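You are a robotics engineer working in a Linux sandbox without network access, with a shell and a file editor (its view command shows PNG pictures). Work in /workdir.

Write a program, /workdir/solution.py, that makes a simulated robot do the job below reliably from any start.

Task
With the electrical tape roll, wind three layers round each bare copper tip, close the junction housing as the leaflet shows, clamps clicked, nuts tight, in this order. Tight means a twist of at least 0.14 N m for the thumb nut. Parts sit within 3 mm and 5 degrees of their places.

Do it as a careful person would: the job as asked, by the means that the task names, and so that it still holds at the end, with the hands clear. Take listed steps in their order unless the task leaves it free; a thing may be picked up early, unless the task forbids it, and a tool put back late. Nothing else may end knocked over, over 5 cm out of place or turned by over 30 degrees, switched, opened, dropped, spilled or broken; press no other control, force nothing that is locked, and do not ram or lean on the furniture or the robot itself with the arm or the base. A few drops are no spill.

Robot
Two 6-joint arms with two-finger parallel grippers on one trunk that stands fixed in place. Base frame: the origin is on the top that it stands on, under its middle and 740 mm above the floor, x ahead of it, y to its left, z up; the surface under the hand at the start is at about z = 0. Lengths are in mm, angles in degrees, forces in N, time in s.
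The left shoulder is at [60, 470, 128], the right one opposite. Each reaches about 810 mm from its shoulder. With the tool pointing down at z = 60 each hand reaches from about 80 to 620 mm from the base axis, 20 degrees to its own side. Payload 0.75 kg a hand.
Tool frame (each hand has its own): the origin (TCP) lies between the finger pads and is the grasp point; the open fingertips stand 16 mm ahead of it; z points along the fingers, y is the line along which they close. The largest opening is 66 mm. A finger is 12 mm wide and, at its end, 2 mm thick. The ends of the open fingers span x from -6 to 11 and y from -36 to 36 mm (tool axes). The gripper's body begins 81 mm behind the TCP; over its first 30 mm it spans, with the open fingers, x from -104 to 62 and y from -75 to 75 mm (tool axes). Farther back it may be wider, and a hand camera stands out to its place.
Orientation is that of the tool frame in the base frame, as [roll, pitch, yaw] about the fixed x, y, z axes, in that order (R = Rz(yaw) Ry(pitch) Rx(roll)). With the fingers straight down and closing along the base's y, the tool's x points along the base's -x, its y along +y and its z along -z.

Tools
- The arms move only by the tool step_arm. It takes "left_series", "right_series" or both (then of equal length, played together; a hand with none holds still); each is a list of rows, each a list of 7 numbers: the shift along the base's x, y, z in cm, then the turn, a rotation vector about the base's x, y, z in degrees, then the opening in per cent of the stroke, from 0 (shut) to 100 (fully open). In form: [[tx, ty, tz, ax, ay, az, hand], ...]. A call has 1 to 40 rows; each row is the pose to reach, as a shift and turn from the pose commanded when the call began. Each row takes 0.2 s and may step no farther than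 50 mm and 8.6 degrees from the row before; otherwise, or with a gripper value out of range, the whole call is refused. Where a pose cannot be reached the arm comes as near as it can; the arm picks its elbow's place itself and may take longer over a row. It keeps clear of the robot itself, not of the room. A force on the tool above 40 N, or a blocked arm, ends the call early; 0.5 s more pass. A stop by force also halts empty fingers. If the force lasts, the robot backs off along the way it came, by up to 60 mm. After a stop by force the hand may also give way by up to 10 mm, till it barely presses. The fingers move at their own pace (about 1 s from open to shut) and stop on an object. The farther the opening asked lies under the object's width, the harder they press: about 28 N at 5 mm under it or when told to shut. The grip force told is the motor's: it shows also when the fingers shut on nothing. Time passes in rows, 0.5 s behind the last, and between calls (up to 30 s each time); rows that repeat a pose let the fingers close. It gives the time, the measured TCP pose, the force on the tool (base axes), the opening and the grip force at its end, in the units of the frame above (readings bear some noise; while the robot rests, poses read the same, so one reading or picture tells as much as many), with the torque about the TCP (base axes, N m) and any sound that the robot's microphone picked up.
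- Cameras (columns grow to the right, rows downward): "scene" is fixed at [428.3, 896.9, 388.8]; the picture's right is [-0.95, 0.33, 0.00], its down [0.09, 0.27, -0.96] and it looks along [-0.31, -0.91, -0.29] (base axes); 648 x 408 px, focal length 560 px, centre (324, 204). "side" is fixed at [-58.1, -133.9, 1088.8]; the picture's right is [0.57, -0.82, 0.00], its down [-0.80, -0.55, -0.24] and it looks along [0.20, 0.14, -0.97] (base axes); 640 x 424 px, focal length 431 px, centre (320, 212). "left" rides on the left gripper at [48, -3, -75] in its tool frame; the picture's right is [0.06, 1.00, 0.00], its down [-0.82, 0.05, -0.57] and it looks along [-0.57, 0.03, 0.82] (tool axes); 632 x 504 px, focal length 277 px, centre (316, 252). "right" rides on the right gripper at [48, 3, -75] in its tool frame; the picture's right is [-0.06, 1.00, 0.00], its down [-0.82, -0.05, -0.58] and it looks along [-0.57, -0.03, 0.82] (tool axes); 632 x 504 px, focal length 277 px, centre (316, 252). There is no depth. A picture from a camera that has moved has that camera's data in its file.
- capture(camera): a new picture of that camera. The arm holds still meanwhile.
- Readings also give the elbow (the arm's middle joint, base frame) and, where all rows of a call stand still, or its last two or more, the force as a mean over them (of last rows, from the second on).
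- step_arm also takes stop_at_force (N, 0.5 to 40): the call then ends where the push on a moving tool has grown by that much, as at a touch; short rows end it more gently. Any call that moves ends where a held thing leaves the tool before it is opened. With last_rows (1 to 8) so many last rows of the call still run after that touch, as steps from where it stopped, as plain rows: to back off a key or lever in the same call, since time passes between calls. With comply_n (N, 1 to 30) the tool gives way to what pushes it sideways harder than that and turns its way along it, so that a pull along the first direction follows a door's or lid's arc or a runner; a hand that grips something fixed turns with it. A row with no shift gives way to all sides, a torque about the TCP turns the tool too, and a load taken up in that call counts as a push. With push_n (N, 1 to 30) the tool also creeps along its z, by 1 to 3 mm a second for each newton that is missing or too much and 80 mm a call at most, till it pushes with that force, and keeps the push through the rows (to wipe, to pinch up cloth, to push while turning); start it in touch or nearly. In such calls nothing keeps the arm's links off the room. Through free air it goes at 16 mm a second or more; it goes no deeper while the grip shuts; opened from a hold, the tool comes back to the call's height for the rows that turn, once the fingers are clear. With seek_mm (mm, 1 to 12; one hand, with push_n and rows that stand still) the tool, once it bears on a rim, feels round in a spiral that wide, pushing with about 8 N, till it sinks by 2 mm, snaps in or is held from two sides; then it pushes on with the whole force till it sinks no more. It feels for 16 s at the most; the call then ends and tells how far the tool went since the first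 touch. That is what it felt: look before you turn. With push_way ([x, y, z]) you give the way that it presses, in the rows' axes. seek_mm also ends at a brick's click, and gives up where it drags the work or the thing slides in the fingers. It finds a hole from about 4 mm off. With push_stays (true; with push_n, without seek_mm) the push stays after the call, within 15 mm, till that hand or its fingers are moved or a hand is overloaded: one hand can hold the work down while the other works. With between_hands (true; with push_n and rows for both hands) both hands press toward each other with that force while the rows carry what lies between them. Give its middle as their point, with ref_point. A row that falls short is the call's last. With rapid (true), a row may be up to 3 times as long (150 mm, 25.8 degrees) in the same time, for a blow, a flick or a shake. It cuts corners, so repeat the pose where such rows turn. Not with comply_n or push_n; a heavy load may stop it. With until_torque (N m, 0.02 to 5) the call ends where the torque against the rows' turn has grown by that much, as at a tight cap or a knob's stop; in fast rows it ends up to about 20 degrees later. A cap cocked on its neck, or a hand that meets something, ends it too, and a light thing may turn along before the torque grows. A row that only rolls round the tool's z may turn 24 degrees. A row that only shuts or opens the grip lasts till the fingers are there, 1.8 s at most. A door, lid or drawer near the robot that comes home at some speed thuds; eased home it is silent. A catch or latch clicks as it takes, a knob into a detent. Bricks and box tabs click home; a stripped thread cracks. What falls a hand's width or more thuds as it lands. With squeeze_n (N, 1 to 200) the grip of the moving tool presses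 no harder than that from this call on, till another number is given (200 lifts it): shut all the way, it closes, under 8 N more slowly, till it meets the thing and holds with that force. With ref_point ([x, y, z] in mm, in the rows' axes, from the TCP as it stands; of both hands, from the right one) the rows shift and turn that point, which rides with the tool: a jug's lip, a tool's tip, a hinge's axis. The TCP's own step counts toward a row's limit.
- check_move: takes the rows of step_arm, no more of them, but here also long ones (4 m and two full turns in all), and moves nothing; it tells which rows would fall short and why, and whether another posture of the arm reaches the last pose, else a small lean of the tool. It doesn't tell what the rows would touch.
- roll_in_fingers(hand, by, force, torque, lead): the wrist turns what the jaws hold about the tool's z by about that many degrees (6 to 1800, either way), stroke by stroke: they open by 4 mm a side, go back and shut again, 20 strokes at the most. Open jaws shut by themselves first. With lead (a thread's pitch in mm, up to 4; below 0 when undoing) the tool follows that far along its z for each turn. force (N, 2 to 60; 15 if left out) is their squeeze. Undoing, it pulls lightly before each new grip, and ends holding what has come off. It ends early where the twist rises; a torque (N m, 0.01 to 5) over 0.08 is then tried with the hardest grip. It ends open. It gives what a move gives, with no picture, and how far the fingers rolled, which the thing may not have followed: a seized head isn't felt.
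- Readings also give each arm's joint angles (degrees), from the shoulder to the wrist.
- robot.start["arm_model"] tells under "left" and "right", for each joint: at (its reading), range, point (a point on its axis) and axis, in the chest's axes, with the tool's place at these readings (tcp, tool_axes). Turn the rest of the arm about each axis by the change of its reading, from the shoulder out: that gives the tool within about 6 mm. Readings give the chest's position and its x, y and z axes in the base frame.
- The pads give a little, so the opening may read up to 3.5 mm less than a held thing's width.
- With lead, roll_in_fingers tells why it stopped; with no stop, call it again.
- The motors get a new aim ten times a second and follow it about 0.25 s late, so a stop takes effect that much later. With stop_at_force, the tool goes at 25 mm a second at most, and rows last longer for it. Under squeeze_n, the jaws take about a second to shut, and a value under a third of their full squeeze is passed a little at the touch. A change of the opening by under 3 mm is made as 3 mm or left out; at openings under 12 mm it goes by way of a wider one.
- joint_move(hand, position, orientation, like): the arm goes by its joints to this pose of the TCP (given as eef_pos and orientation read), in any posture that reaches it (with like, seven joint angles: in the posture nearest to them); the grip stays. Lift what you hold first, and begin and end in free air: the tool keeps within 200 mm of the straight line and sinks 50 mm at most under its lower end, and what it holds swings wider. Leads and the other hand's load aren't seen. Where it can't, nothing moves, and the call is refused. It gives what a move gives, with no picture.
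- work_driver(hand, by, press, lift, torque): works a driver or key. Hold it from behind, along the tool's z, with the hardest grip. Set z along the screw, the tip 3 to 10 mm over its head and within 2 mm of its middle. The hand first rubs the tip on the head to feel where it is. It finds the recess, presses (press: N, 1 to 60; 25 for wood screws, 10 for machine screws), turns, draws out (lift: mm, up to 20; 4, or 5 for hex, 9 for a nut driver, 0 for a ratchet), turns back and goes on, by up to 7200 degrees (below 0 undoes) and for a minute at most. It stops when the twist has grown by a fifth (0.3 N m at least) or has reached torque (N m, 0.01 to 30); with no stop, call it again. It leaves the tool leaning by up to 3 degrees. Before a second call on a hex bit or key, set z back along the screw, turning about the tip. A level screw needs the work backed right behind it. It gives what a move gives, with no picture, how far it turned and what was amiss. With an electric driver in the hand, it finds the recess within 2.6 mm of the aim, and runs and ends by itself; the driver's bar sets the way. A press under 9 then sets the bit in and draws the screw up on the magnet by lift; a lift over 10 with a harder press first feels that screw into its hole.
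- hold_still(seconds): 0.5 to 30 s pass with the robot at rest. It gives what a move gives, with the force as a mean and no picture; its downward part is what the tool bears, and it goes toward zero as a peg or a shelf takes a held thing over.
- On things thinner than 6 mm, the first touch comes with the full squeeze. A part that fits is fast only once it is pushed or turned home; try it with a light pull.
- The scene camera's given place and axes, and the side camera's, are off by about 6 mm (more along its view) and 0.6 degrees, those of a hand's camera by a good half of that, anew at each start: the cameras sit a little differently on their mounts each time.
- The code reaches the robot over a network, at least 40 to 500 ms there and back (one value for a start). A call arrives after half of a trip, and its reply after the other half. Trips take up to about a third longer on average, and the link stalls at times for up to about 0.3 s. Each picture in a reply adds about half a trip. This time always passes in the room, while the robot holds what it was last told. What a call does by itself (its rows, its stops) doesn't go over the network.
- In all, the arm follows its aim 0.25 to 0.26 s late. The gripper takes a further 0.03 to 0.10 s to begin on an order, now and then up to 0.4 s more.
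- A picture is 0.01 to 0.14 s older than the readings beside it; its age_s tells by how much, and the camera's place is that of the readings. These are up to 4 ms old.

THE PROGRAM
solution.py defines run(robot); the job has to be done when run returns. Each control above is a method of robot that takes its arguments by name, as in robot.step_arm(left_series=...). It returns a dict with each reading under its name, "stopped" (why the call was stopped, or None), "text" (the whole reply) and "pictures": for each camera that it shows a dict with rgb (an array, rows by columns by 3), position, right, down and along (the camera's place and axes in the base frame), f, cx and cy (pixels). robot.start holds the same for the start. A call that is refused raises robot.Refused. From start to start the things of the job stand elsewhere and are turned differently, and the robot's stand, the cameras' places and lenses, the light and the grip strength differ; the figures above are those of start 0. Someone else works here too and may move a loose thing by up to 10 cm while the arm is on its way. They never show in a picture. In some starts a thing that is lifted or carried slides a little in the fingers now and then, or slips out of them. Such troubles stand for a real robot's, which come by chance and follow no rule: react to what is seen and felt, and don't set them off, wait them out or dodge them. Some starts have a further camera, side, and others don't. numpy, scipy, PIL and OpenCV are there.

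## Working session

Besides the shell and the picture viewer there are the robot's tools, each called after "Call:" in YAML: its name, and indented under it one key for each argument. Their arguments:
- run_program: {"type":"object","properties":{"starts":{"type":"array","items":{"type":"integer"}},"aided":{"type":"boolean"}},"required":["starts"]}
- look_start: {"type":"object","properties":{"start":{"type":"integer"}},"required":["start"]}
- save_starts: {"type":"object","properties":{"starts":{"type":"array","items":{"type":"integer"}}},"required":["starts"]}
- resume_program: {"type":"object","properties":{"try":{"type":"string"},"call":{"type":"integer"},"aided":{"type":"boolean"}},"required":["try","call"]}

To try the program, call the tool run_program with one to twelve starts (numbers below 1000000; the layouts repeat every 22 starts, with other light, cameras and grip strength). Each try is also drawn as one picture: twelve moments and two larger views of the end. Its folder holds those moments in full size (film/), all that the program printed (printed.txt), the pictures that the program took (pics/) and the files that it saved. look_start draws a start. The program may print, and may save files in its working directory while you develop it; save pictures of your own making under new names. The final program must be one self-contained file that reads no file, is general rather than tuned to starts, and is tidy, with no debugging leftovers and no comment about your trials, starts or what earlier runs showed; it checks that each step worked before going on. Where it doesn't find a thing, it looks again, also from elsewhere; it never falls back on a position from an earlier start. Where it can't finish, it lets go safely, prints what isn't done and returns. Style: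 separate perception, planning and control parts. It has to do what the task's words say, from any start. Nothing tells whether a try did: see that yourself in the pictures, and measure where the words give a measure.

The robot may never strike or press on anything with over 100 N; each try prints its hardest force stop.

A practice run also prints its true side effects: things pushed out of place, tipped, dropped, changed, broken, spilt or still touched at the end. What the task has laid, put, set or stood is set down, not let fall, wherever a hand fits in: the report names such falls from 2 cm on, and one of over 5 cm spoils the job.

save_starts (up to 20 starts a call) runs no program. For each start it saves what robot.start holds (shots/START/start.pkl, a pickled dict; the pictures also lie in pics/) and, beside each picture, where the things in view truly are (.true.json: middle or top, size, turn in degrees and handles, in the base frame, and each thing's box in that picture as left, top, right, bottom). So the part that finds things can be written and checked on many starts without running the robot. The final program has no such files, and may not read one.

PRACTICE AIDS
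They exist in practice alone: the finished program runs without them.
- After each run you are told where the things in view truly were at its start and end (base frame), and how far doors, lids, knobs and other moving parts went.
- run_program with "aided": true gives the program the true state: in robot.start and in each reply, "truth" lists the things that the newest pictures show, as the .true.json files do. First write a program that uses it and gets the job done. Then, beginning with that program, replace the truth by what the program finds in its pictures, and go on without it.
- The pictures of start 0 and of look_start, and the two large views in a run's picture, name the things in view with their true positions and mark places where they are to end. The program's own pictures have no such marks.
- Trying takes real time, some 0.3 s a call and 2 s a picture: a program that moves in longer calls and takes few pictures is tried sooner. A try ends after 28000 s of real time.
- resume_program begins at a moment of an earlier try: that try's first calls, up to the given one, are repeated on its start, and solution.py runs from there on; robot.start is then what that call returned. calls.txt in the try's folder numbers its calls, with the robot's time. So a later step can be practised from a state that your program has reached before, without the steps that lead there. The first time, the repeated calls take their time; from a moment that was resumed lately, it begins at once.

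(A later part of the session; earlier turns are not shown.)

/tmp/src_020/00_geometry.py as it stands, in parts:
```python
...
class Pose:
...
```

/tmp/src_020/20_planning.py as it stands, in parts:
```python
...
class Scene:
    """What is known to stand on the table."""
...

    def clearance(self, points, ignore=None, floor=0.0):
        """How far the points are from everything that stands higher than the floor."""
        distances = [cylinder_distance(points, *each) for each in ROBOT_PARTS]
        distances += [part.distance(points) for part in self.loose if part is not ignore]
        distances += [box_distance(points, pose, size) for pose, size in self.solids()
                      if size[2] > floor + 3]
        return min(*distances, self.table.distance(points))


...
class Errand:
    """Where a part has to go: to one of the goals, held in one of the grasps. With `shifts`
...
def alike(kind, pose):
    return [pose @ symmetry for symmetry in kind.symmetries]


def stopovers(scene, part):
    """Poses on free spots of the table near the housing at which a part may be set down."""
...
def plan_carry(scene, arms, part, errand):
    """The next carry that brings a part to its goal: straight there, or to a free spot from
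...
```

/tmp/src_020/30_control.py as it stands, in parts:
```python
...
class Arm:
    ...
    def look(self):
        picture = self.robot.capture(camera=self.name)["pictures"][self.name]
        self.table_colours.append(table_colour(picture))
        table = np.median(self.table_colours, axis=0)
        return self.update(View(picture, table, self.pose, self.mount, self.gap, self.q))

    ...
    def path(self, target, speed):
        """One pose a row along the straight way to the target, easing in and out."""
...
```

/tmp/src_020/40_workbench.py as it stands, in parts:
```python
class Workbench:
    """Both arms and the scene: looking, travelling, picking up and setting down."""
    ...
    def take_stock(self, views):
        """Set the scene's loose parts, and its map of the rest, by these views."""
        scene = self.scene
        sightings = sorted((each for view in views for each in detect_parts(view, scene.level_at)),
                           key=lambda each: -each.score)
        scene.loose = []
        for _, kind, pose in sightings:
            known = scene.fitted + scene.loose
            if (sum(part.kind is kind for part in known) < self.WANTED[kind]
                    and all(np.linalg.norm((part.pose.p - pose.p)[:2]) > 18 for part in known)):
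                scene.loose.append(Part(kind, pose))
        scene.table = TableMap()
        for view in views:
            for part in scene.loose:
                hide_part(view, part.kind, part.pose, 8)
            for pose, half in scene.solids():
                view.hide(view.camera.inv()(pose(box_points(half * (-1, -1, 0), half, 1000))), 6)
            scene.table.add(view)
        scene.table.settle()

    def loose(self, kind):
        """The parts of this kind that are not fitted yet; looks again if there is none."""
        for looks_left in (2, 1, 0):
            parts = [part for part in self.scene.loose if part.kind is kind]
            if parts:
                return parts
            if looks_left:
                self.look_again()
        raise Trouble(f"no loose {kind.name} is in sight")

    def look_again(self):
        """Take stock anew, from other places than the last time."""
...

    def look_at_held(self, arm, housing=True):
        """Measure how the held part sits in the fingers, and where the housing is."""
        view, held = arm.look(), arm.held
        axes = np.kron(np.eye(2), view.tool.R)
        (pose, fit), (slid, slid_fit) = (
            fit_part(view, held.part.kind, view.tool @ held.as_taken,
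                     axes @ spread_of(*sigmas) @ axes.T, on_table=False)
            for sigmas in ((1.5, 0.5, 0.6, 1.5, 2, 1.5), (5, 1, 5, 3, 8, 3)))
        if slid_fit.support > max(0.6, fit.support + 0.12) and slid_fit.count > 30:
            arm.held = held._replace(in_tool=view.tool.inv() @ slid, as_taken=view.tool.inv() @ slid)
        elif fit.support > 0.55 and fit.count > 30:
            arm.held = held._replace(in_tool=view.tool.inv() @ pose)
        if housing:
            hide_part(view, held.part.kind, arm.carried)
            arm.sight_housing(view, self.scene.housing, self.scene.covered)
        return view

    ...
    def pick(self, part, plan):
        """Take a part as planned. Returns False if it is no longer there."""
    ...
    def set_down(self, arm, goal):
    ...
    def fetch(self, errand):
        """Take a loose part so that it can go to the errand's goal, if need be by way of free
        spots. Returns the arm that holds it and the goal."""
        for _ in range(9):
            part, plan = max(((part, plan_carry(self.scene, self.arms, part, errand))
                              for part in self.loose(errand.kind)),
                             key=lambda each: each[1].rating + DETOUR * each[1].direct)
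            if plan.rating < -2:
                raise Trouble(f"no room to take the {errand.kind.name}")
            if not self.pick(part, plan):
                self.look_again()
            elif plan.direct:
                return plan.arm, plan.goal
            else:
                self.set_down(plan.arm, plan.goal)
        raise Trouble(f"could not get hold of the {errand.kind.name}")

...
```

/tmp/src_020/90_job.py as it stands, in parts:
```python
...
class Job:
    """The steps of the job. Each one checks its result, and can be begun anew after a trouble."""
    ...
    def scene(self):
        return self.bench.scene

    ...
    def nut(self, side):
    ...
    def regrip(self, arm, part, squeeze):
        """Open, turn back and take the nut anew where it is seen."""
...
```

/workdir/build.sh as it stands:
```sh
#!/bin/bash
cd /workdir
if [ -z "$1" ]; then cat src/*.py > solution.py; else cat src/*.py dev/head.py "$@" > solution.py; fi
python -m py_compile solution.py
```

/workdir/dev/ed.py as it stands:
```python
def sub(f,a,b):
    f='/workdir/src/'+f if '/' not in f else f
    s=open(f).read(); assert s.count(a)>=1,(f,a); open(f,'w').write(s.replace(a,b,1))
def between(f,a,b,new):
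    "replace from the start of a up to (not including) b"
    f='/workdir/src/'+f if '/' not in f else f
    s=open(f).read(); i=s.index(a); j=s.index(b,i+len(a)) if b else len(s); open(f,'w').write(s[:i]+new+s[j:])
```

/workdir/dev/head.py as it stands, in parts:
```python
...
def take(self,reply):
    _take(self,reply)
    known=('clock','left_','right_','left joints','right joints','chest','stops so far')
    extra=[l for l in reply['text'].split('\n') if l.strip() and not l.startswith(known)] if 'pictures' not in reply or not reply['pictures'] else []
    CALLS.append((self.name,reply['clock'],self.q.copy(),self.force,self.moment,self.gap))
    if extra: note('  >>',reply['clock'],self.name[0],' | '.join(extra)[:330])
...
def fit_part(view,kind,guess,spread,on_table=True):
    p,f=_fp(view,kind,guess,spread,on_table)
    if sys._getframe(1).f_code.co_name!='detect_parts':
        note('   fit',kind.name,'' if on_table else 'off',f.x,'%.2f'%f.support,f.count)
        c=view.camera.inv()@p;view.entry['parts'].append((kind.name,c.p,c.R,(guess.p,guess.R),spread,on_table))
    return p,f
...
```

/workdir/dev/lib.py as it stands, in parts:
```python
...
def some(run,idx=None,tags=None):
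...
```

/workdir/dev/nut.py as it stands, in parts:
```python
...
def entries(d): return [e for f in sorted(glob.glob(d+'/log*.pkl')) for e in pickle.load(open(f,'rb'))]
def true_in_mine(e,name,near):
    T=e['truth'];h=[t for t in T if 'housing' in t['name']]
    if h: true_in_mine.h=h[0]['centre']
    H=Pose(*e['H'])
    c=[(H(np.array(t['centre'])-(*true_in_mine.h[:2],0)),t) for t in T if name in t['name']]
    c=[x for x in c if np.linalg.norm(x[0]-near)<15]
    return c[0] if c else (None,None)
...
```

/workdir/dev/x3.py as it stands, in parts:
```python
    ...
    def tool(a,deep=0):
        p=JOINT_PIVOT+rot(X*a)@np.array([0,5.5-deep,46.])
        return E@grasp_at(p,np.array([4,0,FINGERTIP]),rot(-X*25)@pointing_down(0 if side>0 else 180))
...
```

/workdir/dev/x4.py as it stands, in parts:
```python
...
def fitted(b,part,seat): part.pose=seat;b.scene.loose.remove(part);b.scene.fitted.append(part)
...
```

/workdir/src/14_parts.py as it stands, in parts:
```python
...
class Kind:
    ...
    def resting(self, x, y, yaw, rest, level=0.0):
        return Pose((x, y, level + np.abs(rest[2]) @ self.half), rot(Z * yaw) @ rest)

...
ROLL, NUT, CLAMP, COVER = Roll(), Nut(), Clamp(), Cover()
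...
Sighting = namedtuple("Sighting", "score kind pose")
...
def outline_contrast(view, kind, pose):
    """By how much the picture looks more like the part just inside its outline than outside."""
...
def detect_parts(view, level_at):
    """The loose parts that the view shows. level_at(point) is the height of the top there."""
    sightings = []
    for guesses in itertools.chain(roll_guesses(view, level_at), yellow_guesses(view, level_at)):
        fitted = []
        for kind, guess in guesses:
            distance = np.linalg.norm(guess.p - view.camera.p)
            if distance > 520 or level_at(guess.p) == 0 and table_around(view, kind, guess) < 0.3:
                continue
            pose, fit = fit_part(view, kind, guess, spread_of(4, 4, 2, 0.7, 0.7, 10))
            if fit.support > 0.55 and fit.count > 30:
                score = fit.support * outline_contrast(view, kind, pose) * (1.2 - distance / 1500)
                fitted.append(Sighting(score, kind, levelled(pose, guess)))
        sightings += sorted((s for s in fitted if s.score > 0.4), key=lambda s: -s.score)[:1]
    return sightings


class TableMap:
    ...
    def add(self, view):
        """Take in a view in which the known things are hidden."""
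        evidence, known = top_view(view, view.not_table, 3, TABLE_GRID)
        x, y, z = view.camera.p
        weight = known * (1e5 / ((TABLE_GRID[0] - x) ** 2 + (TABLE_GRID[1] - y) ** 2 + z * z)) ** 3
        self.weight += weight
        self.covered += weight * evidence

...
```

```bash
cd /workdir && python - <<'E'
import sys; sys.path.insert(0,'dev')
from ed import *
sub('40_workbench.py',"""    def look_at_held(self""","""    def find_nearby(self, arm, part):
        \"\"\"Look for a part anew from where the hand is; whether it is in sight.\"\"\"
        for _, kind, pose in detect_parts(arm.look(), self.scene.level_at):
            if kind is part.kind and self.scene.is_free(pose, part):
                part.pose = pose
                return True
        return False

    def look_at_held(self""")
sub('40_workbench.py',"""            known = scene.fitted + scene.loose
            if (sum(part.kind is kind for part in known) < self.WANTED[kind]
                    and all(np.linalg.norm((part.pose.p - pose.p)[:2]) > 18 for part in known)):
""","""            known = sum(part.kind is kind for part in scene.fitted + scene.loose)
            if known < self.WANTED[kind] and scene.is_free(pose):
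""")
sub('20_planning.py',"""    def clearance(self""","""    def is_free(self, pose, ignore=None):
        \"\"\"Whether no part is known to be at this place.\"\"\"
        return all(np.linalg.norm((part.pose.p - pose.p)[:2]) > 18
                   for part in self.fitted + self.loose if part is not ignore)

    def clearance(self""")
sub('40_workbench.py',"""        for _ in range(9):
            part, plan""","""        misses = 0
        for _ in range(9):
            part, plan""")
sub('40_workbench.py',"""                self.look_again()
            elif plan.direct:""","""                misses += 1
                if misses % 2 == 0 or not self.find_nearby(plan.arm, part):
                    self.look_again()
            elif plan.direct:""")
E
cat > /tmp/a.py <<'E'
__name__='x'
exec(open('/workdir/dev/nut.py').read())
import time
np.set_printoptions(precision=2)
for d in sorted(glob.glob('/workdir/runs/%s*'%sys.argv[1])):
    E=entries(d);k=12 if d.endswith('020_start58') else 0
    H=Pose(*E[-1]['H']);sc=Scene(H);t=time.time();out=[]
    for e in E: e['H']=E[-1]['H'];true_in_mine(e,'nut',np.zeros(3))
    for v in some(d[-11:],range(k,k+12)):
        v.d['H']=E[-1]['H']
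        for s in detect_parts(v,sc.level_at):
            p,_=true_in_mine(v.d,s.kind.name.split()[-1],s.pose.p)
            if p is None or s.kind is NUT: out.append('%s%s%s %.2f'%('FALSE ' if p is None else '',s.kind.name[-3:],'' if s.pose.R[2,2]>.9 else '-LYING',s.score)+(str(s.pose.p.round()) if p is None else ''))
    print(d[-2:],'%.1fs'%(time.time()-t),out)
E
python /tmp/a.py 020
```

```text
45 2.8s ['FALSE nut-LYING 0.52[ 59. 198.  10.]', 'FALSE nut-LYING 0.50[ 73. 317.  11.]', 'nut 0.83', 'nut 0.79', 'nut 0.85', 'nut 0.80', 'nut 0.62', 'nut 0.89', 'nut 0.58', 'nut 0.86', 'nut 0.86', 'FALSE nut-LYING 0.60[ 58. 195.  10.]']
46 2.8s ['FALSE nut-LYING 0.44[354. 388.  11.]', 'nut 0.81', 'nut-LYING 0.71', 'nut 0.80', 'nut 0.83', 'nut 0.90', 'nut-LYING 0.53', 'nut 0.61', 'nut 0.85']
47 2.1s ['FALSE amp-LYING 0.47[160. 202.  10.]', 'FALSE nut 0.62[ -0. 233.   8.]', 'nut 0.83', 'nut-LYING 0.74', 'nut 0.84', 'nut 0.71', 'nut 0.72', 'FALSE nut-LYING 0.67[ 73. -72.  10.]']
48 2.0s ['FALSE nut-LYING 0.52[366. 416.  11.]', 'nut 0.79', 'nut 0.80', 'nut 0.61', 'nut 0.68', 'nut 0.82', 'nut 0.69', 'FALSE amp-LYING 0.63[251. 283.  10.]']
50 2.2s ['FALSE nut-LYING 0.45[360. 373.  11.]', 'FALSE nut-LYING 0.46[368. 386.  11.]', 'FALSE nut-LYING 0.70[ 59. 150.  10.]', 'nut 0.81', 'nut 0.83', 'nut 0.82', 'nut 0.86', 'nut 0.84', 'FALSE nut-LYING 0.50[ 62. 146.  10.]']
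51 2.6s ['nut 0.81', 'nut 0.78', 'nut 0.80', 'nut 0.86', 'nut 0.68', 'nut 0.67', 'nut 0.85']
52 1.9s ['FALSE amp-LYING 0.50[216. 184.  10.]', 'FALSE nut-LYING 0.69[ 90. 219.  11.]', 'nut-LYING 0.57', 'nut 0.85', 'nut 0.73', 'nut 0.82', 'FALSE nut-LYING 0.81[ 39. 121.  10.]']
58 2.2s ['FALSE nut-LYING 0.63[ 57. 318.  11.]', 'nut-LYING 0.68', 'nut 0.78', 'nut-LYING 0.73', 'nut 0.73', 'nut 0.80', 'nut 0.67', 'nut 0.44', 'nut 0.58']
```

```bash
cd /workdir && python - <<'E'
import sys; sys.path.insert(0,'dev')
from ed import *
sub('14_parts.py',"""                fitted.append(Sighting(score""","""                if kind is NUT and guess.R[2, 2] < 0.5 and distance > 180:
                    score *= 0.6        # from afar, any small patch looks like a nut on its side
                fitted.append(Sighting(score""")
E
cat > dev/x12.py <<'E'
WANT=(0,1,9,10)
def tape(self,side):
    b=self.bench;rng=np.random.default_rng(int(abs(b.loose(NUT)[0].pose.p[0])))
    self.scene.upright={1,-1}
    for part in list(b.loose(NUT)):
        spots=stopovers(self.scene,part)
        goals=[p for s in spots[:5] for yaw in rng.uniform(0,180,2) for p in alike(NUT,NUT.resting(*s.p[:2],yaw,NUT.rests[1]))]
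        plan=plan_carry(self.scene,b.arms,part,Errand(NUT,goals))
        if plan.direct and plan.rating>0 and b.pick(part,plan): b.set_down(plan.arm,plan.goal)
    b.look_again()
Job.tape=tape
def run_down(self, arm, part, top):
    self.regrip(arm, part, 12)
Job.run_down=run_down
Workbench.confirm0=Workbench.confirm
Workbench.confirm=lambda s,a,p: None if p.kind is NUT else s.confirm0(a,p)
E
sed -i 's/WANT=(0,1,9,10)/WANT=(0,1,4,5,9,10)/' dev/x12.py; ./build.sh dev/x12.py
```

```text
(no output)
```

Call:
run_program:
  starts: [60,61,62,63,64,65]
  aided: true

```text
start 60: the program ran to its end; ended at 1564 s after 999 calls; force stops 8, the hardest at 56 N; side effects: none; picture: runs/021_start60/film.png
truly, at the start (base frame, mm): electrical tape roll middle [32.0, -260.0, 9.0], turned -69.0 degrees; junction housing middle [180.0, 0.0, 29.0], turned -90.0 degrees; junction cover middle [269.0, 313.0, 10.0], turned -88.0 degrees; lead clamp middle [72.0, 161.0, 8.0], turned 112.0 degrees; thumb nut middle [283.0, -308.0, 8.0], turned 55.0 degrees; lead clamp middle [18.0, 265.0, 8.0], turned -7.0 degrees; thumb nut middle [173.0, -268.0, 8.0], turned 116.0 degrees; leaflet middle [522.0, 98.0, 133.0], turned -87.0 degrees; red twisted joint middle [166.0, 45.0, 62.0], turned to 0.0 degrees (shut 0.0, open 90.0); blue twisted joint middle [194.0, -45.0, 62.0], turned to 0.0 degrees (shut 0.0, open 90.0); taping card middle [485.0, -291.0, 133.0], turned -82.0 degrees; jointed plug lead middle [311.0, 281.0, 5.0]; dead lead plug middle [361.0, 490.0, 8.0], turned -175.0 degrees
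truly, at the end (base frame, mm): 
truly, parts that move: red twisted joint turns from 0 (shut) to 90 (open) degrees: 0 at the start, 0 to 90 on the way, 90 at the end; blue twisted joint turns from 0 (shut) to 90 (open) degrees: 0 at the start, 0 to 90 on the way, 90 at the end
Trouble with taping the left tip: the thumb nut has left the fingers
Trouble with taping the left tip: the thumb nut has left the fingers
Trouble with the left nut: the nut does not take the thread
Trouble with the right nut: the nut does not take the thread
Trouble with the right nut: the nut does not take the thread
Trouble with the right nut: the nut does not take the thread
Trouble with the right nut: the nut does not take the thread
Not done: the right nut

start 61: the program ran to its end; ended at 1070 s after 675 calls; force stops 0; side effects: none; picture: runs/021_start61/film.png
truly, at the start (base frame, mm): electrical tape roll middle [23.0, -237.0, 9.0], turned -134.0 degrees; junction housing middle [180.0, 0.0, 29.0], turned -90.0 degrees; junction cover middle [185.0, 294.0, 10.0], turned -109.0 degrees; lead clamp middle [26.0, 146.0, 8.0], turned -40.0 degrees; thumb nut middle [74.0, 92.0, 8.0], turned -26.0 degrees; lead clamp middle [62.0, 221.0, 8.0], turned -16.0 degrees; thumb nut middle [173.0, -329.0, 8.0], turned 40.0 degrees; blue twisted joint middle [194.0, -45.0, 62.0], turned to 0.0 degrees (shut 0.0, open 90.0); red twisted joint middle [166.0, 45.0, 62.0], turned to 0.0 degrees (shut 0.0, open 90.0); leaflet middle [525.0, 123.0, 133.0], turned -87.0 degrees; taping card middle [495.0, -253.0, 133.0], turned -94.0 degrees; jointed plug lead middle [311.0, 281.0, 5.0]; dead lead plug middle [361.0, 490.0, 8.0], turned -175.0 degrees
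truly, at the end (base frame, mm): electrical tape roll middle [23.0, -237.0, 9.0], turned -134.0 degrees; junction housing middle [180.0, 0.0, 29.0], turned -90.0 degrees; junction cover middle [185.0, 294.0, 10.0], turned -109.0 degrees; lead clamp middle [26.0, 146.0, 8.0], turned -40.0 degrees; thumb nut middle [341.0, -119.0, 10.0], turned 166.0 degrees; lead clamp middle [62.0, 221.0, 8.0], turned -16.0 degrees; thumb nut middle [180.0, -64.0, 65.0], turned -96.0 degrees; jointed plug lead middle [311.0, 281.0, 5.0]; dead lead plug middle [361.0, 490.0, 8.0], turned -175.0 degrees; taping card middle [495.0, -253.0, 133.0], turned -94.0 degrees
truly, parts that move: blue twisted joint turns from 0 (shut) to 90 (open) degrees: 0 at the start, 0 to 90 on the way, 90 at the end; red twisted joint turns from 0 (shut) to 90 (open) degrees: 0 at the start, 0 to 90 on the way, 90 at the end
Trouble with the left nut: the nut does not take the thread
Trouble with the left nut: could not get hold of the thumb nut
All steps are done.

start 62: the program ran to its end; ended at 1878 s after 899 calls; force stops 0; side effects: none; picture: runs/021_start62/film.png
truly, at the start (base frame, mm): electrical tape roll middle [175.0, -287.0, 9.0], turned 8.0 degrees; junction housing middle [180.0, 0.0, 29.0], turned -90.0 degrees; junction cover middle [163.0, 294.0, 10.0], turned -25.0 degrees; lead clamp middle [92.0, 99.0, 8.0], turned 72.0 degrees; thumb nut middle [30.0, -202.0, 8.0], turned -63.0 degrees; lead clamp middle [84.0, 180.0, 8.0], turned -13.0 degrees; thumb nut middle [325.0, -64.0, 8.0], turned -32.0 degrees; blue twisted joint middle [194.0, -45.0, 62.0], turned to 0.0 degrees (shut 0.0, open 90.0); taping card middle [482.0, -266.0, 133.0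], turned -79.0 degrees; leaflet middle [529.0, 141.0, 133.0], turned -89.0 degrees; red twisted joint middle [166.0, 45.0, 62.0], turned to 0.0 degrees (shut 0.0, open 90.0); jointed plug lead middle [311.0, 281.0, 5.0]; dead lead plug middle [361.0, 490.0, 8.0], turned -175.0 degrees
truly, at the end (base frame, mm): electrical tape roll middle [175.0, -287.0, 9.0], turned 8.0 degrees; junction housing middle [180.0, 0.0, 29.0], turned -90.0 degrees; junction cover middle [163.0, 294.0, 10.0], turned -25.0 degrees; lead clamp middle [92.0, 99.0, 8.0], turned 72.0 degrees; thumb nut middle [348.0, 98.0, 10.0], turned 8.0 degrees; lead clamp middle [84.0, 180.0, 8.0], turned -13.0 degrees; thumb nut middle [287.0, -1.0, 10.0], turned 156.0 degrees; jointed plug lead middle [311.0, 281.0, 5.0]; dead lead plug middle [361.0, 490.0, 8.0], turned -175.0 degrees; taping card middle [482.0, -266.0, 133.0], turned -79.0 degrees; leaflet middle [529.0, 141.0, 133.0], turned -89.0 degrees
truly, parts that move: blue twisted joint turns from 0 (shut) to 90 (open) degrees: 0 at the start, 0 to 90 on the way, 90 at the end; red twisted joint turns from 0 (shut) to 90 (open) degrees: 0 at the start, 0 to 90 on the way, 90 at the end
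Trouble with the left nut: could not get hold of the thumb nut
Trouble with the left nut: could not get hold of the thumb nut
Trouble with the left nut: could not get hold of the thumb nut
Trouble with the left nut: could not get hold of the thumb nut
Not done: the left nut, the right nut

start 63: the program ran to its end; ended at 428 s after 234 calls; force stops 0; side effects: none; picture: runs/021_start63/film.png
truly, at the start (base frame, mm): electrical tape roll middle [16.0, -184.0, 9.0], turned -169.0 degrees; junction housing middle [180.0, 0.0, 29.0], turned -90.0 degrees; junction cover middle [206.0, 334.0, 10.0], turned -95.0 degrees; lead clamp middle [121.0, 219.0, 8.0], turned -20.0 degrees; thumb nut middle [136.0, -302.0, 8.0], turned 17.0 degrees; lead clamp middle [14.0, 193.0, 8.0], turned 162.0 degrees; thumb nut middle [195.0, -272.0, 8.0], turned 9.0 degrees; blue twisted joint middle [194.0, -45.0, 62.0], turned to 0.0 degrees (shut 0.0, open 90.0); leaflet middle [525.0, 143.0, 133.0], turned -87.0 degrees; red twisted joint middle [166.0, 45.0, 62.0], turned to 0.0 degrees (shut 0.0, open 90.0); taping card middle [471.0, -247.0, 133.0], turned -91.0 degrees; jointed plug lead middle [310.0, 281.0, 5.0]; dead lead plug middle [361.0, 490.0, 8.0], turned -175.0 degrees
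truly, at the end (base frame, mm): electrical tape roll middle [16.0, -184.0, 9.0], turned -169.0 degrees; junction housing middle [180.0, 0.0, 29.0], turned -90.0 degrees; junction cover middle [206.0, 334.0, 10.0], turned -95.0 degrees; lead clamp middle [121.0, 219.0, 8.0], turned -20.0 degrees; thumb nut middle [180.0, -64.0, 65.0], turned -97.0 degrees; lead clamp middle [14.0, 193.0, 8.0], turned 162.0 degrees; thumb nut middle [180.0, 64.0, 65.0], turned -140.0 degrees; jointed plug lead middle [310.0, 281.0, 5.0]; dead lead plug middle [361.0, 490.0, 8.0], turned -175.0 degrees; taping card middle [471.0, -247.0, 133.0], turned -91.0 degrees; leaflet middle [525.0, 143.0, 133.0], turned -87.0 degrees
truly, parts that move: blue twisted joint turns from 0 (shut) to 90 (open) degrees: 0 at the start, 0 to 90 on the way, 90 at the end; red twisted joint turns from 0 (shut) to 90 (open) degrees: 0 at the start, 0 to 90 on the way, 90 at the end
All steps are done.

start 64: the program ran to its end; ended at 409 s after 247 calls; force stops 0; side effects: none; picture: runs/021_start64/film.png
truly, at the start (base frame, mm): electrical tape roll middle [-1.0, -143.0, 9.0], turned 63.0 degrees; junction housing middle [180.0, -100.0, 29.0], turned -90.0 degrees; junction cover middle [229.0, 212.0, 10.0], turned -106.0 degrees; lead clamp middle [41.0, 169.0, 8.0], turned 70.0 degrees; thumb nut middle [243.0, -418.0, 8.0], turned -55.0 degrees; lead clamp middle [97.0, 257.0, 8.0], turned -70.0 degrees; thumb nut middle [157.0, -375.0, 8.0], turned -36.0 degrees; taping card middle [499.0, -315.0, 133.0], turned -95.0 degrees; dead lead plug middle [361.0, 390.0, 8.0], turned -175.0 degrees; blue twisted joint middle [194.0, -145.0, 62.0], turned to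 0.0 degrees (shut 0.0, open 90.0); red twisted joint middle [166.0, -55.0, 62.0], turned to 0.0 degrees (shut 0.0, open 90.0); jointed plug lead middle [311.0, 181.0, 5.0]; leaflet middle [498.0, 69.0, 133.0], turned -84.0 degrees
truly, at the end (base frame, mm): electrical tape roll middle [-1.0, -143.0, 9.0], turned 63.0 degrees; junction housing middle [180.0, -100.0, 29.0], turned -90.0 degrees; junction cover middle [229.0, 212.0, 10.0], turned -106.0 degrees; lead clamp middle [41.0, 169.0, 8.0], turned 70.0 degrees; thumb nut middle [180.0, -36.0, 65.0], turned -141.0 degrees; lead clamp middle [97.0, 257.0, 8.0], turned -70.0 degrees; thumb nut middle [180.0, -164.0, 65.0], turned -147.0 degrees; dead lead plug middle [361.0, 390.0, 8.0], turned -175.0 degrees; jointed plug lead middle [311.0, 181.0, 5.0]; taping card middle [499.0, -315.0, 133.0], turned -95.0 degrees; blue twisted joint middle [194.0, -107.0, 24.0], turned to 90.0 degrees (shut 0.0, open 90.0); red twisted joint middle [166.0, -93.0, 24.0], turned to 90.0 degrees (shut 0.0, open 90.0)
truly, parts that move: blue twisted joint turns from 0 (shut) to 90 (open) degrees: 0 at the start, 0 to 90 on the way, 90 at the end; red twisted joint turns from 0 (shut) to 90 (open) degrees: 0 at the start, 0 to 90 on the way, 90 at the end
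All steps are done.

start 65: the program ran to its end; ended at 2026 s after 1026 calls; force stops 0; side effects: none; picture: runs/021_start65/film.png
truly, at the start (base frame, mm): electrical tape roll middle [15.0, -293.0, 9.0], turned -116.0 degrees; junction housing middle [180.0, 0.0, 29.0], turned -90.0 degrees; junction cover middle [169.0, 303.0, 10.0], turned -165.0 degrees; lead clamp middle [319.0, 3.0, 8.0], turned 0.0 degrees; thumb nut middle [266.0, -256.0, 8.0], turned -130.0 degrees; lead clamp middle [73.0, 86.0, 8.0], turned -47.0 degrees; thumb nut middle [64.0, -204.0, 8.0], turned 13.0 degrees; red twisted joint middle [166.0, 45.0, 62.0], turned to 0.0 degrees (shut 0.0, open 90.0); blue twisted joint middle [194.0, -45.0, 62.0], turned to 0.0 degrees (shut 0.0, open 90.0); leaflet middle [522.0, 207.0, 133.0], turned -86.0 degrees; taping card middle [496.0, -217.0, 133.0], turned -74.0 degrees; jointed plug lead middle [310.0, 281.0, 5.0]
truly, at the end (base frame, mm): electrical tape roll middle [15.0, -293.0, 9.0], turned -116.0 degrees; junction housing middle [180.0, 0.0, 29.0], turned -90.0 degrees; junction cover middle [169.0, 303.0, 10.0], turned -165.0 degrees; lead clamp middle [319.0, 3.0, 8.0], turned 0.0 degrees; thumb nut middle [303.0, 83.0, 10.0], turned 7.0 degrees; lead clamp middle [73.0, 86.0, 8.0], turned -47.0 degrees; thumb nut middle [300.0, -77.0, 10.0], turned -171.0 degrees; jointed plug lead middle [310.0, 281.0, 5.0]; dead lead plug middle [361.0, 490.0, 8.0], turned -175.0 degrees; taping card middle [496.0, -217.0, 133.0], turned -74.0 degrees; leaflet middle [522.0, 207.0, 133.0], turned -86.0 degrees
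truly, parts that move: red twisted joint turns from 0 (shut) to 90 (open) degrees: 0 at the start, 0 to 90 on the way, 90 at the end; blue twisted joint turns from 0 (shut) to 90 (open) degrees: 0 at the start, 0 to 90 on the way, 90 at the end
Trouble with the left nut: could not get hold of the thumb nut
Trouble with the left nut: could not get hold of the thumb nut
Trouble with the left nut: could not get hold of the thumb nut
Trouble with the left nut: could not get hold of the thumb nut
Not done: the left nut, the right nut
```

```bash
cd /workdir && for s in 60 61; do echo == $s; grep "STEP\|TROUBLE\|^plan\|>>" runs/021_start$s/trace.txt | cut -c1-165 | uniq | head -42; done
```

```text
== 60
STEP finding the housing and the parts 0.0 07:25:34 102 MB
STEP taping the left tip 73.1 07:26:51 285 MB
plan thumb nut [ 270.6 -307.9    7.5] -> 9.3 right direct [280.   80.   10.7] 22 [ 0.1  0.8 -0.6] [-0.3  0.5 -0.8] 3.3s
  >> 99.2 r stopped in row 9 (right hand): the held thing left the tool; the commanded pose is now the measured one
TROUBLE taping the left tip Trouble('the thumb nut has left the fingers') 100.0
STEP taping the left tip 139.2 07:27:53 301 MB
plan thumb nut [ 162.2 -271.3    7.5] -> 7.7 right direct [280.    0.   10.7] 22 [-0.6 -0.1 -0.8] [-0.5  0.6 -0.6] 1.8s
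  >> 161.1 r stopped in row 9 (right hand): the held thing left the tool; the commanded pose is now the measured one
TROUBLE taping the left tip Trouble('the thumb nut has left the fingers') 161.8
STEP taping the left tip 202.3 07:28:59 307 MB
plan thumb nut [ 207.6 -241.6    7.5] -> 8.3 right direct [340.   40.   10.7] 22 [ 0.8  0.  -0.6] [ 0.   0.6 -0.8] 1.9s
plan thumb nut [ 247.8 -301.6    8. ] -> 7.6 right direct [340.  -40.   10.7] 22 [ 0.5 -0.3 -0.8] [-0.   0.8 -0.6] 2.4s
STEP bending the left joint 262.0 07:30:00 313 MB
STEP bending the right joint 292.3 07:30:25 313 MB
STEP the left nut 320.8 07:30:48 313 MB
plan thumb nut [ 207.9 -242.4    7.5] -> 11.5 right direct [174.5  62.4  66.5] 22 [ 0.  0. -1.] [ 0.  0. -1.] 1.4s
plan thumb nut [ 246.7 -303.     8. ] -> 11.5 right direct [174.5  62.4  66.5] 22 [ 0.  0. -1.] [ 0.  0. -1.] 1.3s
plan thumb nut [ 207.9 -242.4    7.5] -> 11.5 right direct [174.5  62.4  66.5] 22 [ 0.  0. -1.] [ 0.  0. -1.] 1.3s
plan thumb nut [ 247.1 -301.2    8.9] -> -0.8 right stop [ 340. -120.    8.] 22 [-0.6 -0.6 -0.6] [-0.  -0.6 -0.8] 6.5s
TROUBLE the left nut Trouble('the nut does not take the thread') 423.5
STEP the left nut 486.5 07:34:07 325 MB
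plan thumb nut [ 137.5 -224.4    7.6] -> 11.5 right direct [174.5  62.4  66.5] 22 [ 0.  0. -1.] [ 0.  0. -1.] 1.4s
plan thumb nut [ 247.  -306.3    7.5] -> 11.5 right direct [174.5  62.4  66.5] 22 [ 0.  0. -1.] [ 0.  0. -1.] 1.3s
plan thumb nut [ 137.2 -223.4    7.5] -> 11.5 right direct [174.5  62.4  66.5] 22 [ 0.  0. -1.] [ 0.  0. -1.] 1.3s
plan thumb nut [ 247.4 -302.6    8. ] -> 11.5 right direct [174.5  62.4  66.5] 22 [ 0.  0. -1.] [ 0.  0. -1.] 1.3s
plan thumb nut [ 137.1 -223.9    7.5] -> 11.5 right direct [174.5  62.4  66.5] 22 [ 0.  0. -1.] [ 0.  0. -1.] 1.3s
plan thumb nut [ 246.8 -303.3    8. ] -> 11.5 right direct [174.5  62.4  66.5] 22 [ 0.  0. -1.] [ 0.  0. -1.] 1.4s
  >> 611.8 r stopped in row 3 (right hand): the force on the tool passed its limit at 56 N (the readings are from after the stop); the commanded pose is now the meas
  >> 614.1 r stopped in row 5 (right hand): the force on the tool passed its limit at 50 N (the readings are from after the stop); the commanded pose is now the meas
STEP the right nut 660.7 07:37:13 338 MB
plan thumb nut [ 246.8 -303.3    8. ] -> 11.5 right direct [172.5 -65.6  66.5] 22 [ 0.  0. -1.] [ 0.  0. -1.] 1.3s
plan thumb nut [ 246.5 -302.3    8.2] -> -1.2 right stop [ 340. -120.    8.] 22 [-0.5 -0.6 -0.6] [-0.  -0.6 -0.8] 6.0s
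plan thumb nut [ 246.9 -305.8    7.2] -> 11.5 right direct [172.5 -65.6  66.5] 22 [ 0.  0. -1.] [ 0.  0. -1.] 1.2s
plan thumb nut [ 245.8 -302.2    8.5] -> -2.0 right stop [ 340. -120.    8.] 22 [-0.6 -0.5 -0.6] [-0.  -0.6 -0.8] 6.7s
plan thumb nut [175.   87.6  18.9] -> 5.8 left stop [280.  80.   8.] 22 [ 0.  -0.2 -1. ] [-0.1  0.2 -1. ] 7.2s
plan thumb nut [171.5  83.4  18.8] -> 1.6 left stop [280.  80.   8.] 22 [ 0.  -0.2 -1. ] [-0.1  0.2 -1. ] 5.5s
plan thumb nut [ 246.5 -303.     8.2] -> 11.5 right direct [172.5 -65.6  66.5] 22 [ 0.  0. -1.] [ 0.  0. -1.] 1.0s
plan thumb nut [ 246.4 -302.2    8.5] -> -0.9 right stop [ 340. -120.    8.] 22 [-0.5 -0.6 -0.6] [-0.  -0.6 -0.8] 4.8s
plan thumb nut [ 339.4 -119.9    8. ] -> 11.5 right direct [172.5 -65.6  66.5] 22 [ 0.  0. -1.] [ 0.  0. -1.] 2.4s
TROUBLE the right nut Trouble('the nut does not take the thread') 1055.7
STEP the right nut 1116.1 07:45:27 376 MB
plan thumb nut [ 138.1 -225.8    7.5] -> 11.5 right direct [172.5 -65.6  66.5] 22 [ 0.  0. -1.] [ 0.  0. -1.] 1.1s
== 61
STEP finding the housing and the parts 0.0 07:25:25 102 MB
STEP taping the left tip 73.1 07:26:45 287 MB
plan thumb nut [ 168.7 -322.7    7.1] -> 7.8 right direct [300.    0.   10.7] 22 [-0.4 -0.5 -0.8] [-0.1  0.8 -0.6] 1.5s
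plan thumb nut [74.3 92.6  7.8] -> 7.4 left direct [ 340.  -120.    10.7] 22 [ 0.3 -0.6 -0.8] [-0.2 -0.7 -0.6] 7.3s
STEP bending the left joint 205.9 07:29:17 305 MB
STEP bending the right joint 235.6 07:29:44 305 MB
STEP the left nut 264.0 07:30:10 305 MB
plan thumb nut [300.9  -0.5   7.2] -> 11.5 left direct [180.8  63.5  66.5] 22 [ 0.  0. -1.] [ 0.  0. -1.] 1.3s
plan thumb nut [ 339.1 -116.8    7.6] -> 11.5 right direct [180.8  63.5  66.5] 22 [ 0.  0. -1.] [ 0.  0. -1.] 1.2s
TROUBLE the left nut Trouble('the nut does not take the thread') 356.9
STEP the left nut 415.6 07:33:19 320 MB
plan thumb nut [ 340.5 -118.4    7.7] -> 11.5 right direct [180.8  63.5  66.5] 22 [ 0.  0. -1.] [ 0.  0. -1.] 1.6s
plan thumb nut [301.7  -1.5   7.8] -> 11.5 left direct [180.8  63.5  66.5] 22 [ 0.  0. -1.] [ 0.  0. -1.] 1.6s
plan thumb nut [ 341.2 -121.4   11.1] -> 8.9 left stop [360. 100.   8.] 22 [-0.1 -0.6 -0.8] [ 0.7  0.4 -0.6] 6.1s
plan thumb nut [301.7  -1.5   7.8] -> 11.5 left direct [180.8  63.5  66.5] 22 [ 0.  0. -1.] [ 0.  0. -1.] 1.4s
plan thumb nut [301.7  -2.1   7.6] -> 11.5 left direct [180.8  63.5  66.5] 22 [ 0.  0. -1.] [ 0.  0. -1.] 1.4s
plan thumb nut [ 340.5 -118.4    7.7] -> 11.5 right direct [180.8  63.5  66.5] 22 [ 0.  0. -1.] [ 0.  0. -1.] 1.3s
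plan thumb nut [300.9  -0.6  10.1] -> 7.0 right stop [ 240. -240.    8.] 22 [-0.4  0.7 -0.6] [-0.2 -0.6 -0.8] 7.0s
plan thumb nut [ 340.5 -118.4    7.7] -> 11.5 right direct [180.8  63.5  66.5] 22 [ 0.  0. -1.] [ 0.  0. -1.] 1.2s
plan thumb nut [301.4  -2.3   7.4] -> 11.5 left direct [180.8  63.5  66.5] 22 [ 0.  0. -1.] [ 0.  0. -1.] 1.4s
plan thumb nut [ 339.5 -117.7    7.6] -> 11.5 right direct [180.8  63.5  66.5] 22 [ 0.  0. -1.] [ 0.  0. -1.] 1.4s
plan thumb nut [301.4  -2.3   7.4] -> 11.5 left direct [180.8  63.5  66.5] 22 [ 0.  0. -1.] [ 0.  0. -1.] 1.3s
plan thumb nut [ 341.1 -121.    10.4] -> 8.6 left stop [360. 100.   8.] 22 [-0.2 -0.6 -0.8] [ 0.7  0.4 -0.6] 6.2s
plan thumb nut [301.9  -3.6   7.5] -> 11.5 right direct [180.8  63.5  66.5] 22 [ 0.  0. -1.] [ 0.  0. -1.] 1.4s
plan thumb nut [ 340.8 -117.6    7.7] -> 11.5 right direct [180.8  63.5  66.5] 22 [ 0.  0. -1.] [ 0.  0. -1.] 1.3s
plan thumb nut [301.4  -1.7   7.6] -> 11.5 left direct [180.8  63.5  66.5] 22 [ 0.  0. -1.] [ 0.  0. -1.] 1.3s
plan thumb nut [ 340.3 -118.     7.9] -> 11.5 right direct [180.8  63.5  66.5] 22 [ 0.  0. -1.] [ 0.  0. -1.] 1.2s
plan thumb nut [301.   -2.    7.5] -> 11.5 left direct [180.8  63.5  66.5] 22 [ 0.  0. -1.] [ 0.  0. -1.] 1.5s
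plan thumb nut [ 340.3 -119.     7.7] -> 11.5 right direct [180.8  63.5  66.5] 22 [ 0.  0. -1.] [ 0.  0. -1.] 1.5s
TROUBLE the left nut Trouble('could not get hold of the thumb nut') 742.6
STEP the left nut 782.7 07:39:21 370 MB
STEP the right nut 811.0 07:39:42 370 MB
plan thumb nut [ 340.5 -117.6    7.8] -> 11.5 right direct [179.3 -64.5  66.5] 22 [ 0.  0. -1.] [ 0.  0. -1.] 1.5s
plan thumb nut [301.4  -1.9   7.6] -> 11.5 left direct [179.3 -64.5  66.5] 22 [ 0.  0. -1.] [ 0.  0. -1.] 1.6s
plan thumb nut [ 340.5 -117.6    7.8] -> 11.5 right direct [179.3 -64.5  66.5] 22 [ 0.  0. -1.] [ 0.  0. -1.] 1.0s
plan thumb nut [300.8  -0.5  10.8] -> 7.1 right stop [ 240. -240.    8.] 22 [-0.4  0.7 -0.6] [-0.2 -0.6 -0.8] 5.0s
plan thumb nut [301.9  -3.9   7.3] -> 11.5 right direct [179.3 -64.5  66.5] 22 [ 0.  0. -1.] [ 0.  0. -1.] 1.1s
plan thumb nut [ 341.1 -119.     7.8] -> 11.5 right direct [179.3 -64.5  66.5] 22 [ 0.  0. -1.] [ 0.  0. -1.] 1.0s
plan thumb nut [301.4  -1.8   7.7] -> 11.5 left direct [179.3 -64.5  66.5] 22 [ 0.  0. -1.] [ 0.  0. -1.] 1.1s
plan thumb nut [301.1  -0.7  10.1] -> 7.8 right stop [ 240. -240.    8.] 22 [-0.4  0.7 -0.6] [-0.2 -0.6 -0.8] 5.1s
plan thumb nut [ 239.7 -240.1    8. ] -> 11.5 right direct [179.3 -64.5  66.5] 22 [ 0.  0. -1.] [ 0.  0. -1.] 1.1s
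```

```bash
cd /workdir && awk '/STEP the left nut/{p=1} p' runs/021_start62/trace.txt | grep -v "sweep\|travel" | cut -c1-200 | head -24;  awk '/STEP the left nut/{p=1} p' runs/021_start65/trace.txt | grep -v "sweep\|travel" | cut -c1-200 | head -24; grep "^plan" runs/021_start6[34]/trace.txt | cut -c15-190
```

```text
STEP the left nut 332.6 07:30:50 304 MB
plan thumb nut [341.6  96.7   7.3] -> 11.5 left direct [173.   64.4  66.5] 22 [ 0.  0. -1.] [ 0.  0. -1.] 1.3s
plan thumb nut [281.7   2.9   7.7] -> 11.4 left direct [173.   64.4  66.5] 22 [ 0.  0. -1.] [ 0.  0. -1.] 1.4s
  . 337.9 l grip<pick 4 [199.5 401.1 250.2] F [-0.9  0.3 -1.2] g 35.9 
#48 l track<pick [340.4  94.6  60.1] t 347.4
   fit thumb nut  [ 0.7  1.5 -0.3 -0.  -0.1 -0. ] 0.41 46
#49 l find_nearby<fetch [340.4  94.6  60.1] t 347.4
plan thumb nut [341.1  99.7  11.1] -> 9.2 right stop [ 140. -220.    8.] 22 [-0.1  0.6 -0.8] [ 0.8  0.  -0.6] 6.3s
plan thumb nut [281.7   2.9   7.7] -> 11.4 left direct [173.   64.4  66.5] 22 [ 0.  0. -1.] [ 0.  0. -1.] 1.5s
  . 358.3 l grip<pick 2 [340.3  94.8  60.2] F [-1.2  0.8 -0.2] g 35.9 
#50 l track<pick [279.9   1.4  61.3] t 360.8
   fit thumb nut  [-0.9 -3.   2.   0.1  0.5  0. ] 0.36 40
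  . 367.8 l grip<look_again 4 [199.  401.5 249.5] F [-0.4  2.6 -1.2] g 65.9 
  . 393.3 r grip<look_again 2 [ 201.5 -399.8  249.6] F [0.5 1.2 0.4] g 65.7 
STOCK H [173.2   0.4   0. ] 0.2 [('tape roll', array([ 166.7, -285.6,    9.6]), array([0., 0., 1.])), ('cover', array([155.2, 295.1,  11.7]), array([0., 0., 1.])), ('lead clamp', array([ 75.9, 181.1, 
plan thumb nut [281.7   2.2   7.7] -> 11.4 left direct [173.   64.4  66.5] 22 [ 0.  0. -1.] [ 0.  0. -1.] 1.3s
plan thumb nut [343.9  96.4   7.7] -> 11.5 left direct [173.   64.4  66.5] 22 [ 0.  0. -1.] [ 0.  0. -1.] 1.1s
  . 418.9 l grip<pick 4 [199.  400.4 251.8] F [-0.2  0.2 -0.4] g 35.9 
#63 l track<pick [345.6  96.9  59.8] t 426.9
   fit thumb nut  [-1.4  2.1  0.3 -0.   0.4  0. ] 0.38 43
#64 l find_nearby<fetch [345.6  96.9  59.8] t 426.9
plan thumb nut [281.7   2.2   7.7] -> 11.4 left direct [173.   64.4  66.5] 22 [ 0.  0. -1.] [ 0.  0. -1.] 1.6s
plan thumb nut [341.9 100.   11.7] -> 9.2 right stop [ 140. -220.    8.] 22 [-0.1  0.6 -0.8] [ 0.8  0.  -0.6] 6.5s
  . 438.2 l grip<pick 2 [345.5  96.9  59.8] F [ 1.5 -1.4 -0.2] g 35.9 
STEP the left nut 314.1 07:30:38 302 MB
plan thumb nut [300.4 -80.5   7.3] -> 11.5 right direct [179.2  63.1  66.5] 22 [ 0.  0. -1.] [ 0.  0. -1.] 1.3s
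plan thumb nut [302.   79.1   7.5] -> 11.5 left direct [179.2  63.1  66.5] 22 [ 0.  0. -1.] [ 0.  0. -1.] 1.3s
  >> 319.0 l head pan, tilt: [8.4, 59.6]
  . 319.0 l grip<pick 4 [199.8 400.5 252.2] F [-1.4  1.3 -3.1] g 35.5 
  >> 324.4 r head pan, tilt: [8.4, 59.6]
  >> 328.4 l head pan, tilt: [8.4, 59.6]
  >> 329.9 l head pan, tilt: [8.4, 59.6]
#48 l track<pick [300.8  81.   60.1] t 329.9
   fit thumb nut  [ 1.   1.1 -0.2 -0.1  0.1 -0. ] 0.37 41
#49 l find_nearby<fetch [300.8  81.   60.1] t 329.9
plan thumb nut [300.4 -80.5   7.3] -> 11.5 right direct [179.2  63.1  66.5] 22 [ 0.  0. -1.] [ 0.  0. -1.] 1.3s
plan thumb nut [302.1  82.   11.1] -> 7.6 left stop [380. 200.   8.] 22 [ 0.1 -0.8 -0.6] [ 0.2  0.6 -0.8] 5.8s
  >> 340.0 r head pan, tilt: [8.4, 59.6]
  . 340.0 r grip<pick 4 [ 199.9 -401.3  250.3] F [-1.5 -0.6 -0.6] g 35.9 
  >> 344.0 l head pan, tilt: [8.4, 59.6]
  >> 348.0 r head pan, tilt: [8.4, 59.6]
#50 r track<pick [299.5 -79.4  58.8] t 348.0
   fit thumb nut  [-0.4  2.   0.5 -0.3 -0.4  0. ] 0.32 36
  >> 352.7 r head pan, tilt: [8.4, 59.6]
  >> 354.0 l head pan, tilt: [8.4, 59.6]
  >> 355.8 l head pan, tilt: [8.4, 59.6]
  . 355.8 l grip<look_again 4 [201.2 399.7 248.6] F [-0.6 -0.8 -0.8] g 66.0 
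  >> 358.6 l head pan, tilt: [8.4, 59.6]
63/trace.txt:plan thumb nut [ 137.  -296.9    7.3] -> 7.5 right direct [300.    0.   10.7] 22 [-0.5 -0.4 -0.8] [-0.6  0.5 -0.6] 2.0s
63/trace.txt:plan thumb nut [ 196.8 -266.5    6.7] -> 9.0 right direct [ 300.  -140.    10.7] 22 [-0.6  0.4 -0.6] [ 0.   0.6 -0.8] 1.7s
63/trace.txt:plan thumb nut [ 197.5 -271.2    7.5] -> 11.0 right direct [181.5  65.9  66.5] 22 [ 0.  0. -1.] [ 0.  0. -1.] 2.0s
63/trace.txt:plan thumb nut [301.8   0.5   7.5] -> 11.5 left direct [181.5  65.9  66.5] 22 [ 0.  0. -1.] [ 0.  0. -1.] 2.0s
63/trace.txt:plan thumb nut [ 197.5 -271.2    7.5] -> 11.0 right direct [181.5  65.9  66.5] 22 [ 0.  0. -1.] [ 0.  0. -1.] 2.8s
63/trace.txt:plan thumb nut [300.8   2.1  10.5] -> 7.4 right stop [ 260. -240.    8.] 22 [-0.6  0.5 -0.6] [-0.3 -0.6 -0.8] 6.8s
63/trace.txt:plan thumb nut [300.8   2.1  10.5] -> 7.4 right stop [ 240. -240.    8.] 22 [-0.6  0.5 -0.6] [-0.5 -0.5 -0.8] 6.4s
63/trace.txt:plan thumb nut [ 240.1 -239.7    8. ] -> 11.5 right direct [182.  -62.1  66.5] 22 [ 0.  0. -1.] [ 0.  0. -1.] 1.3s
64/trace.txt:plan thumb nut [ 154.4 -367.1    6.6] -> 6.9 right direct [300.   40.   10.7] 22 [-0.6 -0.1 -0.8] [-0.2  0.7 -0.6] 2.1s
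64/trace.txt:plan thumb nut [ 240.8 -412.6    7.6] -> 7.6 right direct [ 300.  -200.    10.7] 22 [-0.3  0.6 -0.8] [ 0.2  0.7 -0.6] 1.8s
64/trace.txt:plan thumb nut [304.8  41.1   7.6] -> 11.5 left direct [178.2 -35.2  66.5] 22 [ 0.  0. -1.] [ 0.  0. -1.] 2.9s
64/trace.txt:plan thumb nut [ 241.5 -411.1    7.1] -> 11.5 right direct [178.2 -35.2  66.5] 22 [ 0.  0. -1.] [ 0.  0. -1.] 1.6s
64/trace.txt:plan thumb nut [304.8  41.1   7.6] -> 10.5 right direct [ 177.6 -163.2   66.5] 22 [ 0.  0. -1.] [ 0.  0. -1.] 1.3s
64/trace.txt:plan thumb nut [302.5  43.5   9.6] -> 9.3 right stop [360. -80.   8.] 22 [-0.2  0.6 -0.8] [ 0.7 -0.4 -0.6] 5.8s
64/trace.txt:plan thumb nut [361.  -78.3   8. ] -> 11.2 right direct [ 177.6 -163.2   66.5] 22 [ 0.  0. -1.] [ 0.  0. -1.] 1.2s
```

```bash
cd /workdir && sed -i "s/known=('clock',/known=('head pan','clock',/" dev/head.py && cat > /tmp/a.py <<'E'
__name__='x'
exec(open('/workdir/dev/nut.py').read())
np.set_printoptions(precision=2)
rows=[];keep=[]
for d in sorted(glob.glob('/workdir/runs/021*')):
    E=entries(d)
    for e in E: true_in_mine(e,'nut',np.zeros(3))
    seen=set()
    for v in some(d[-11:],tags=('track','find_nearby')):
        if not v.d['parts'] or 'nut' not in v.d['parts'][0][0]: continue
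        n,cp,cR,g,sp,ot=v.d['parts'][0];g=Pose(*g)
        p,t=true_in_mine(v.d,'nut',g.p)
        key=(t and tuple(t['centre']),abs(g.R[2,2])>.5,round(v.tool.p[2]/15),round(v.tool.yaw/30))
        if key in seen: continue
        seen.add(key)
        q,f=fit_part(v,NUT,g,sp,ot)
        S=[s for s in detect_parts(v,Scene(Pose(*v.d['H'])).level_at) if np.linalg.norm(s.pose.p-g.p)<20]
        print(d[-2:],v.i,'true',t and t['tilt'],'guess','up' if key[1] else 'ly','%.2f %.2f'%(f.support,outline_contrast(v,NUT,q)),[(s.kind.name[-3:],'up' if s.pose.R[2,2]>.5 else 'ly',round(s.score,2)) for s in S])
E
python /tmp/a.py | sed 's/np.float64//' | sort -k4,4n -k6,6 -k7,7n | awk '{k=($4>45?"L":$4=="None"?"N":"U") $6; c[k]++; s[k]=s[k]" "$1":"$2"="$7"/"$8$10$11} END{for(k in s) print k,c[k],s[k]}' | tr -d "'(),]"
```

```text
Uup 33  63:27=0.54/0.48 62:22=0.60/0.92up0.68 62:26=0.63/0.89up0.64 62:23=0.67/0.78up0.59 62:27=0.67/0.76up0.57 65:23=0.68/0.71ly0.49 63:26=0.69/0.59 65:22=0.76/0.86up0.58 60:23=0.82/0.68up0.59 64:22=0.83/0.53 60:22=0.84/0.79up0.79 64:23=0.85/0.64up0.6 64:58=0.85/0.87up0.82 61:22=0.86/0.94up0.9 61:27=0.86/0.67up0.65 64:45=0.87/0.89up0.87 64:46=0.88/0.92up0.92 61:212=0.90/0.91up0.91 61:23=0.90/0.78up0.66 61:26=0.90/0.82up0.81 63:23=0.90/0.42 63:58=0.90/0.90up0.92 63:59=0.90/0.92up0.92 64:26=0.90/0.01 60:38=0.91/0.52up0.52 61:211=0.91/0.89up0.89 63:22=0.91/0.50up0.5 63:48=0.92/0.90up0.93 65:27=0.92/0.69up0.65 64:57=0.94/0.92up0.95 63:49=0.95/0.90up0.95 65:26=0.97/0.71up0.83 60:37=1.00/0.36
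Lup 21  60:72=0.25/0.80ly0.6 60:161=0.26/0.07 60:53=0.29/0.66ly0.52 60:75=0.46/0.88 60:52=0.54/0.86up0.57 60:217=0.57/0.87 60:74=0.59/0.90up0.61 60:216=0.64/0.91up0.58 63:46=0.27/0.79ly0.57 65:94=0.30/0.87ly0.5 61:71=0.31/0.85ly0.63 65:50=0.32/0.71 64:51=0.35/0.62ly0.58 62:50=0.36/0.67ly0.57 61:117=0.37/0.69 65:48=0.37/0.78ly0.56 61:73=0.38/0.84ly0.64 62:48=0.41/0.79ly0.58 61:48=0.47/0.78ly0.57 61:70=0.47/0.67ly0.64 61:49=0.50/0.86ly0.56
Lly 10  60:148=0.32/0.84ly0.53 60:132=0.38/0.92up0.47 60:147=0.46/0.77ly0.41 60:131=0.50/0.75 64:54=0.56/0.75ly0.54 64:53=0.63/0.77ly0.58 61:207=0.73/0.69ly0.57 63:54=0.77/0.71ly0.6 63:55=0.84/0.69ly0.55 61:208=0.87/0.70ly0.61
```

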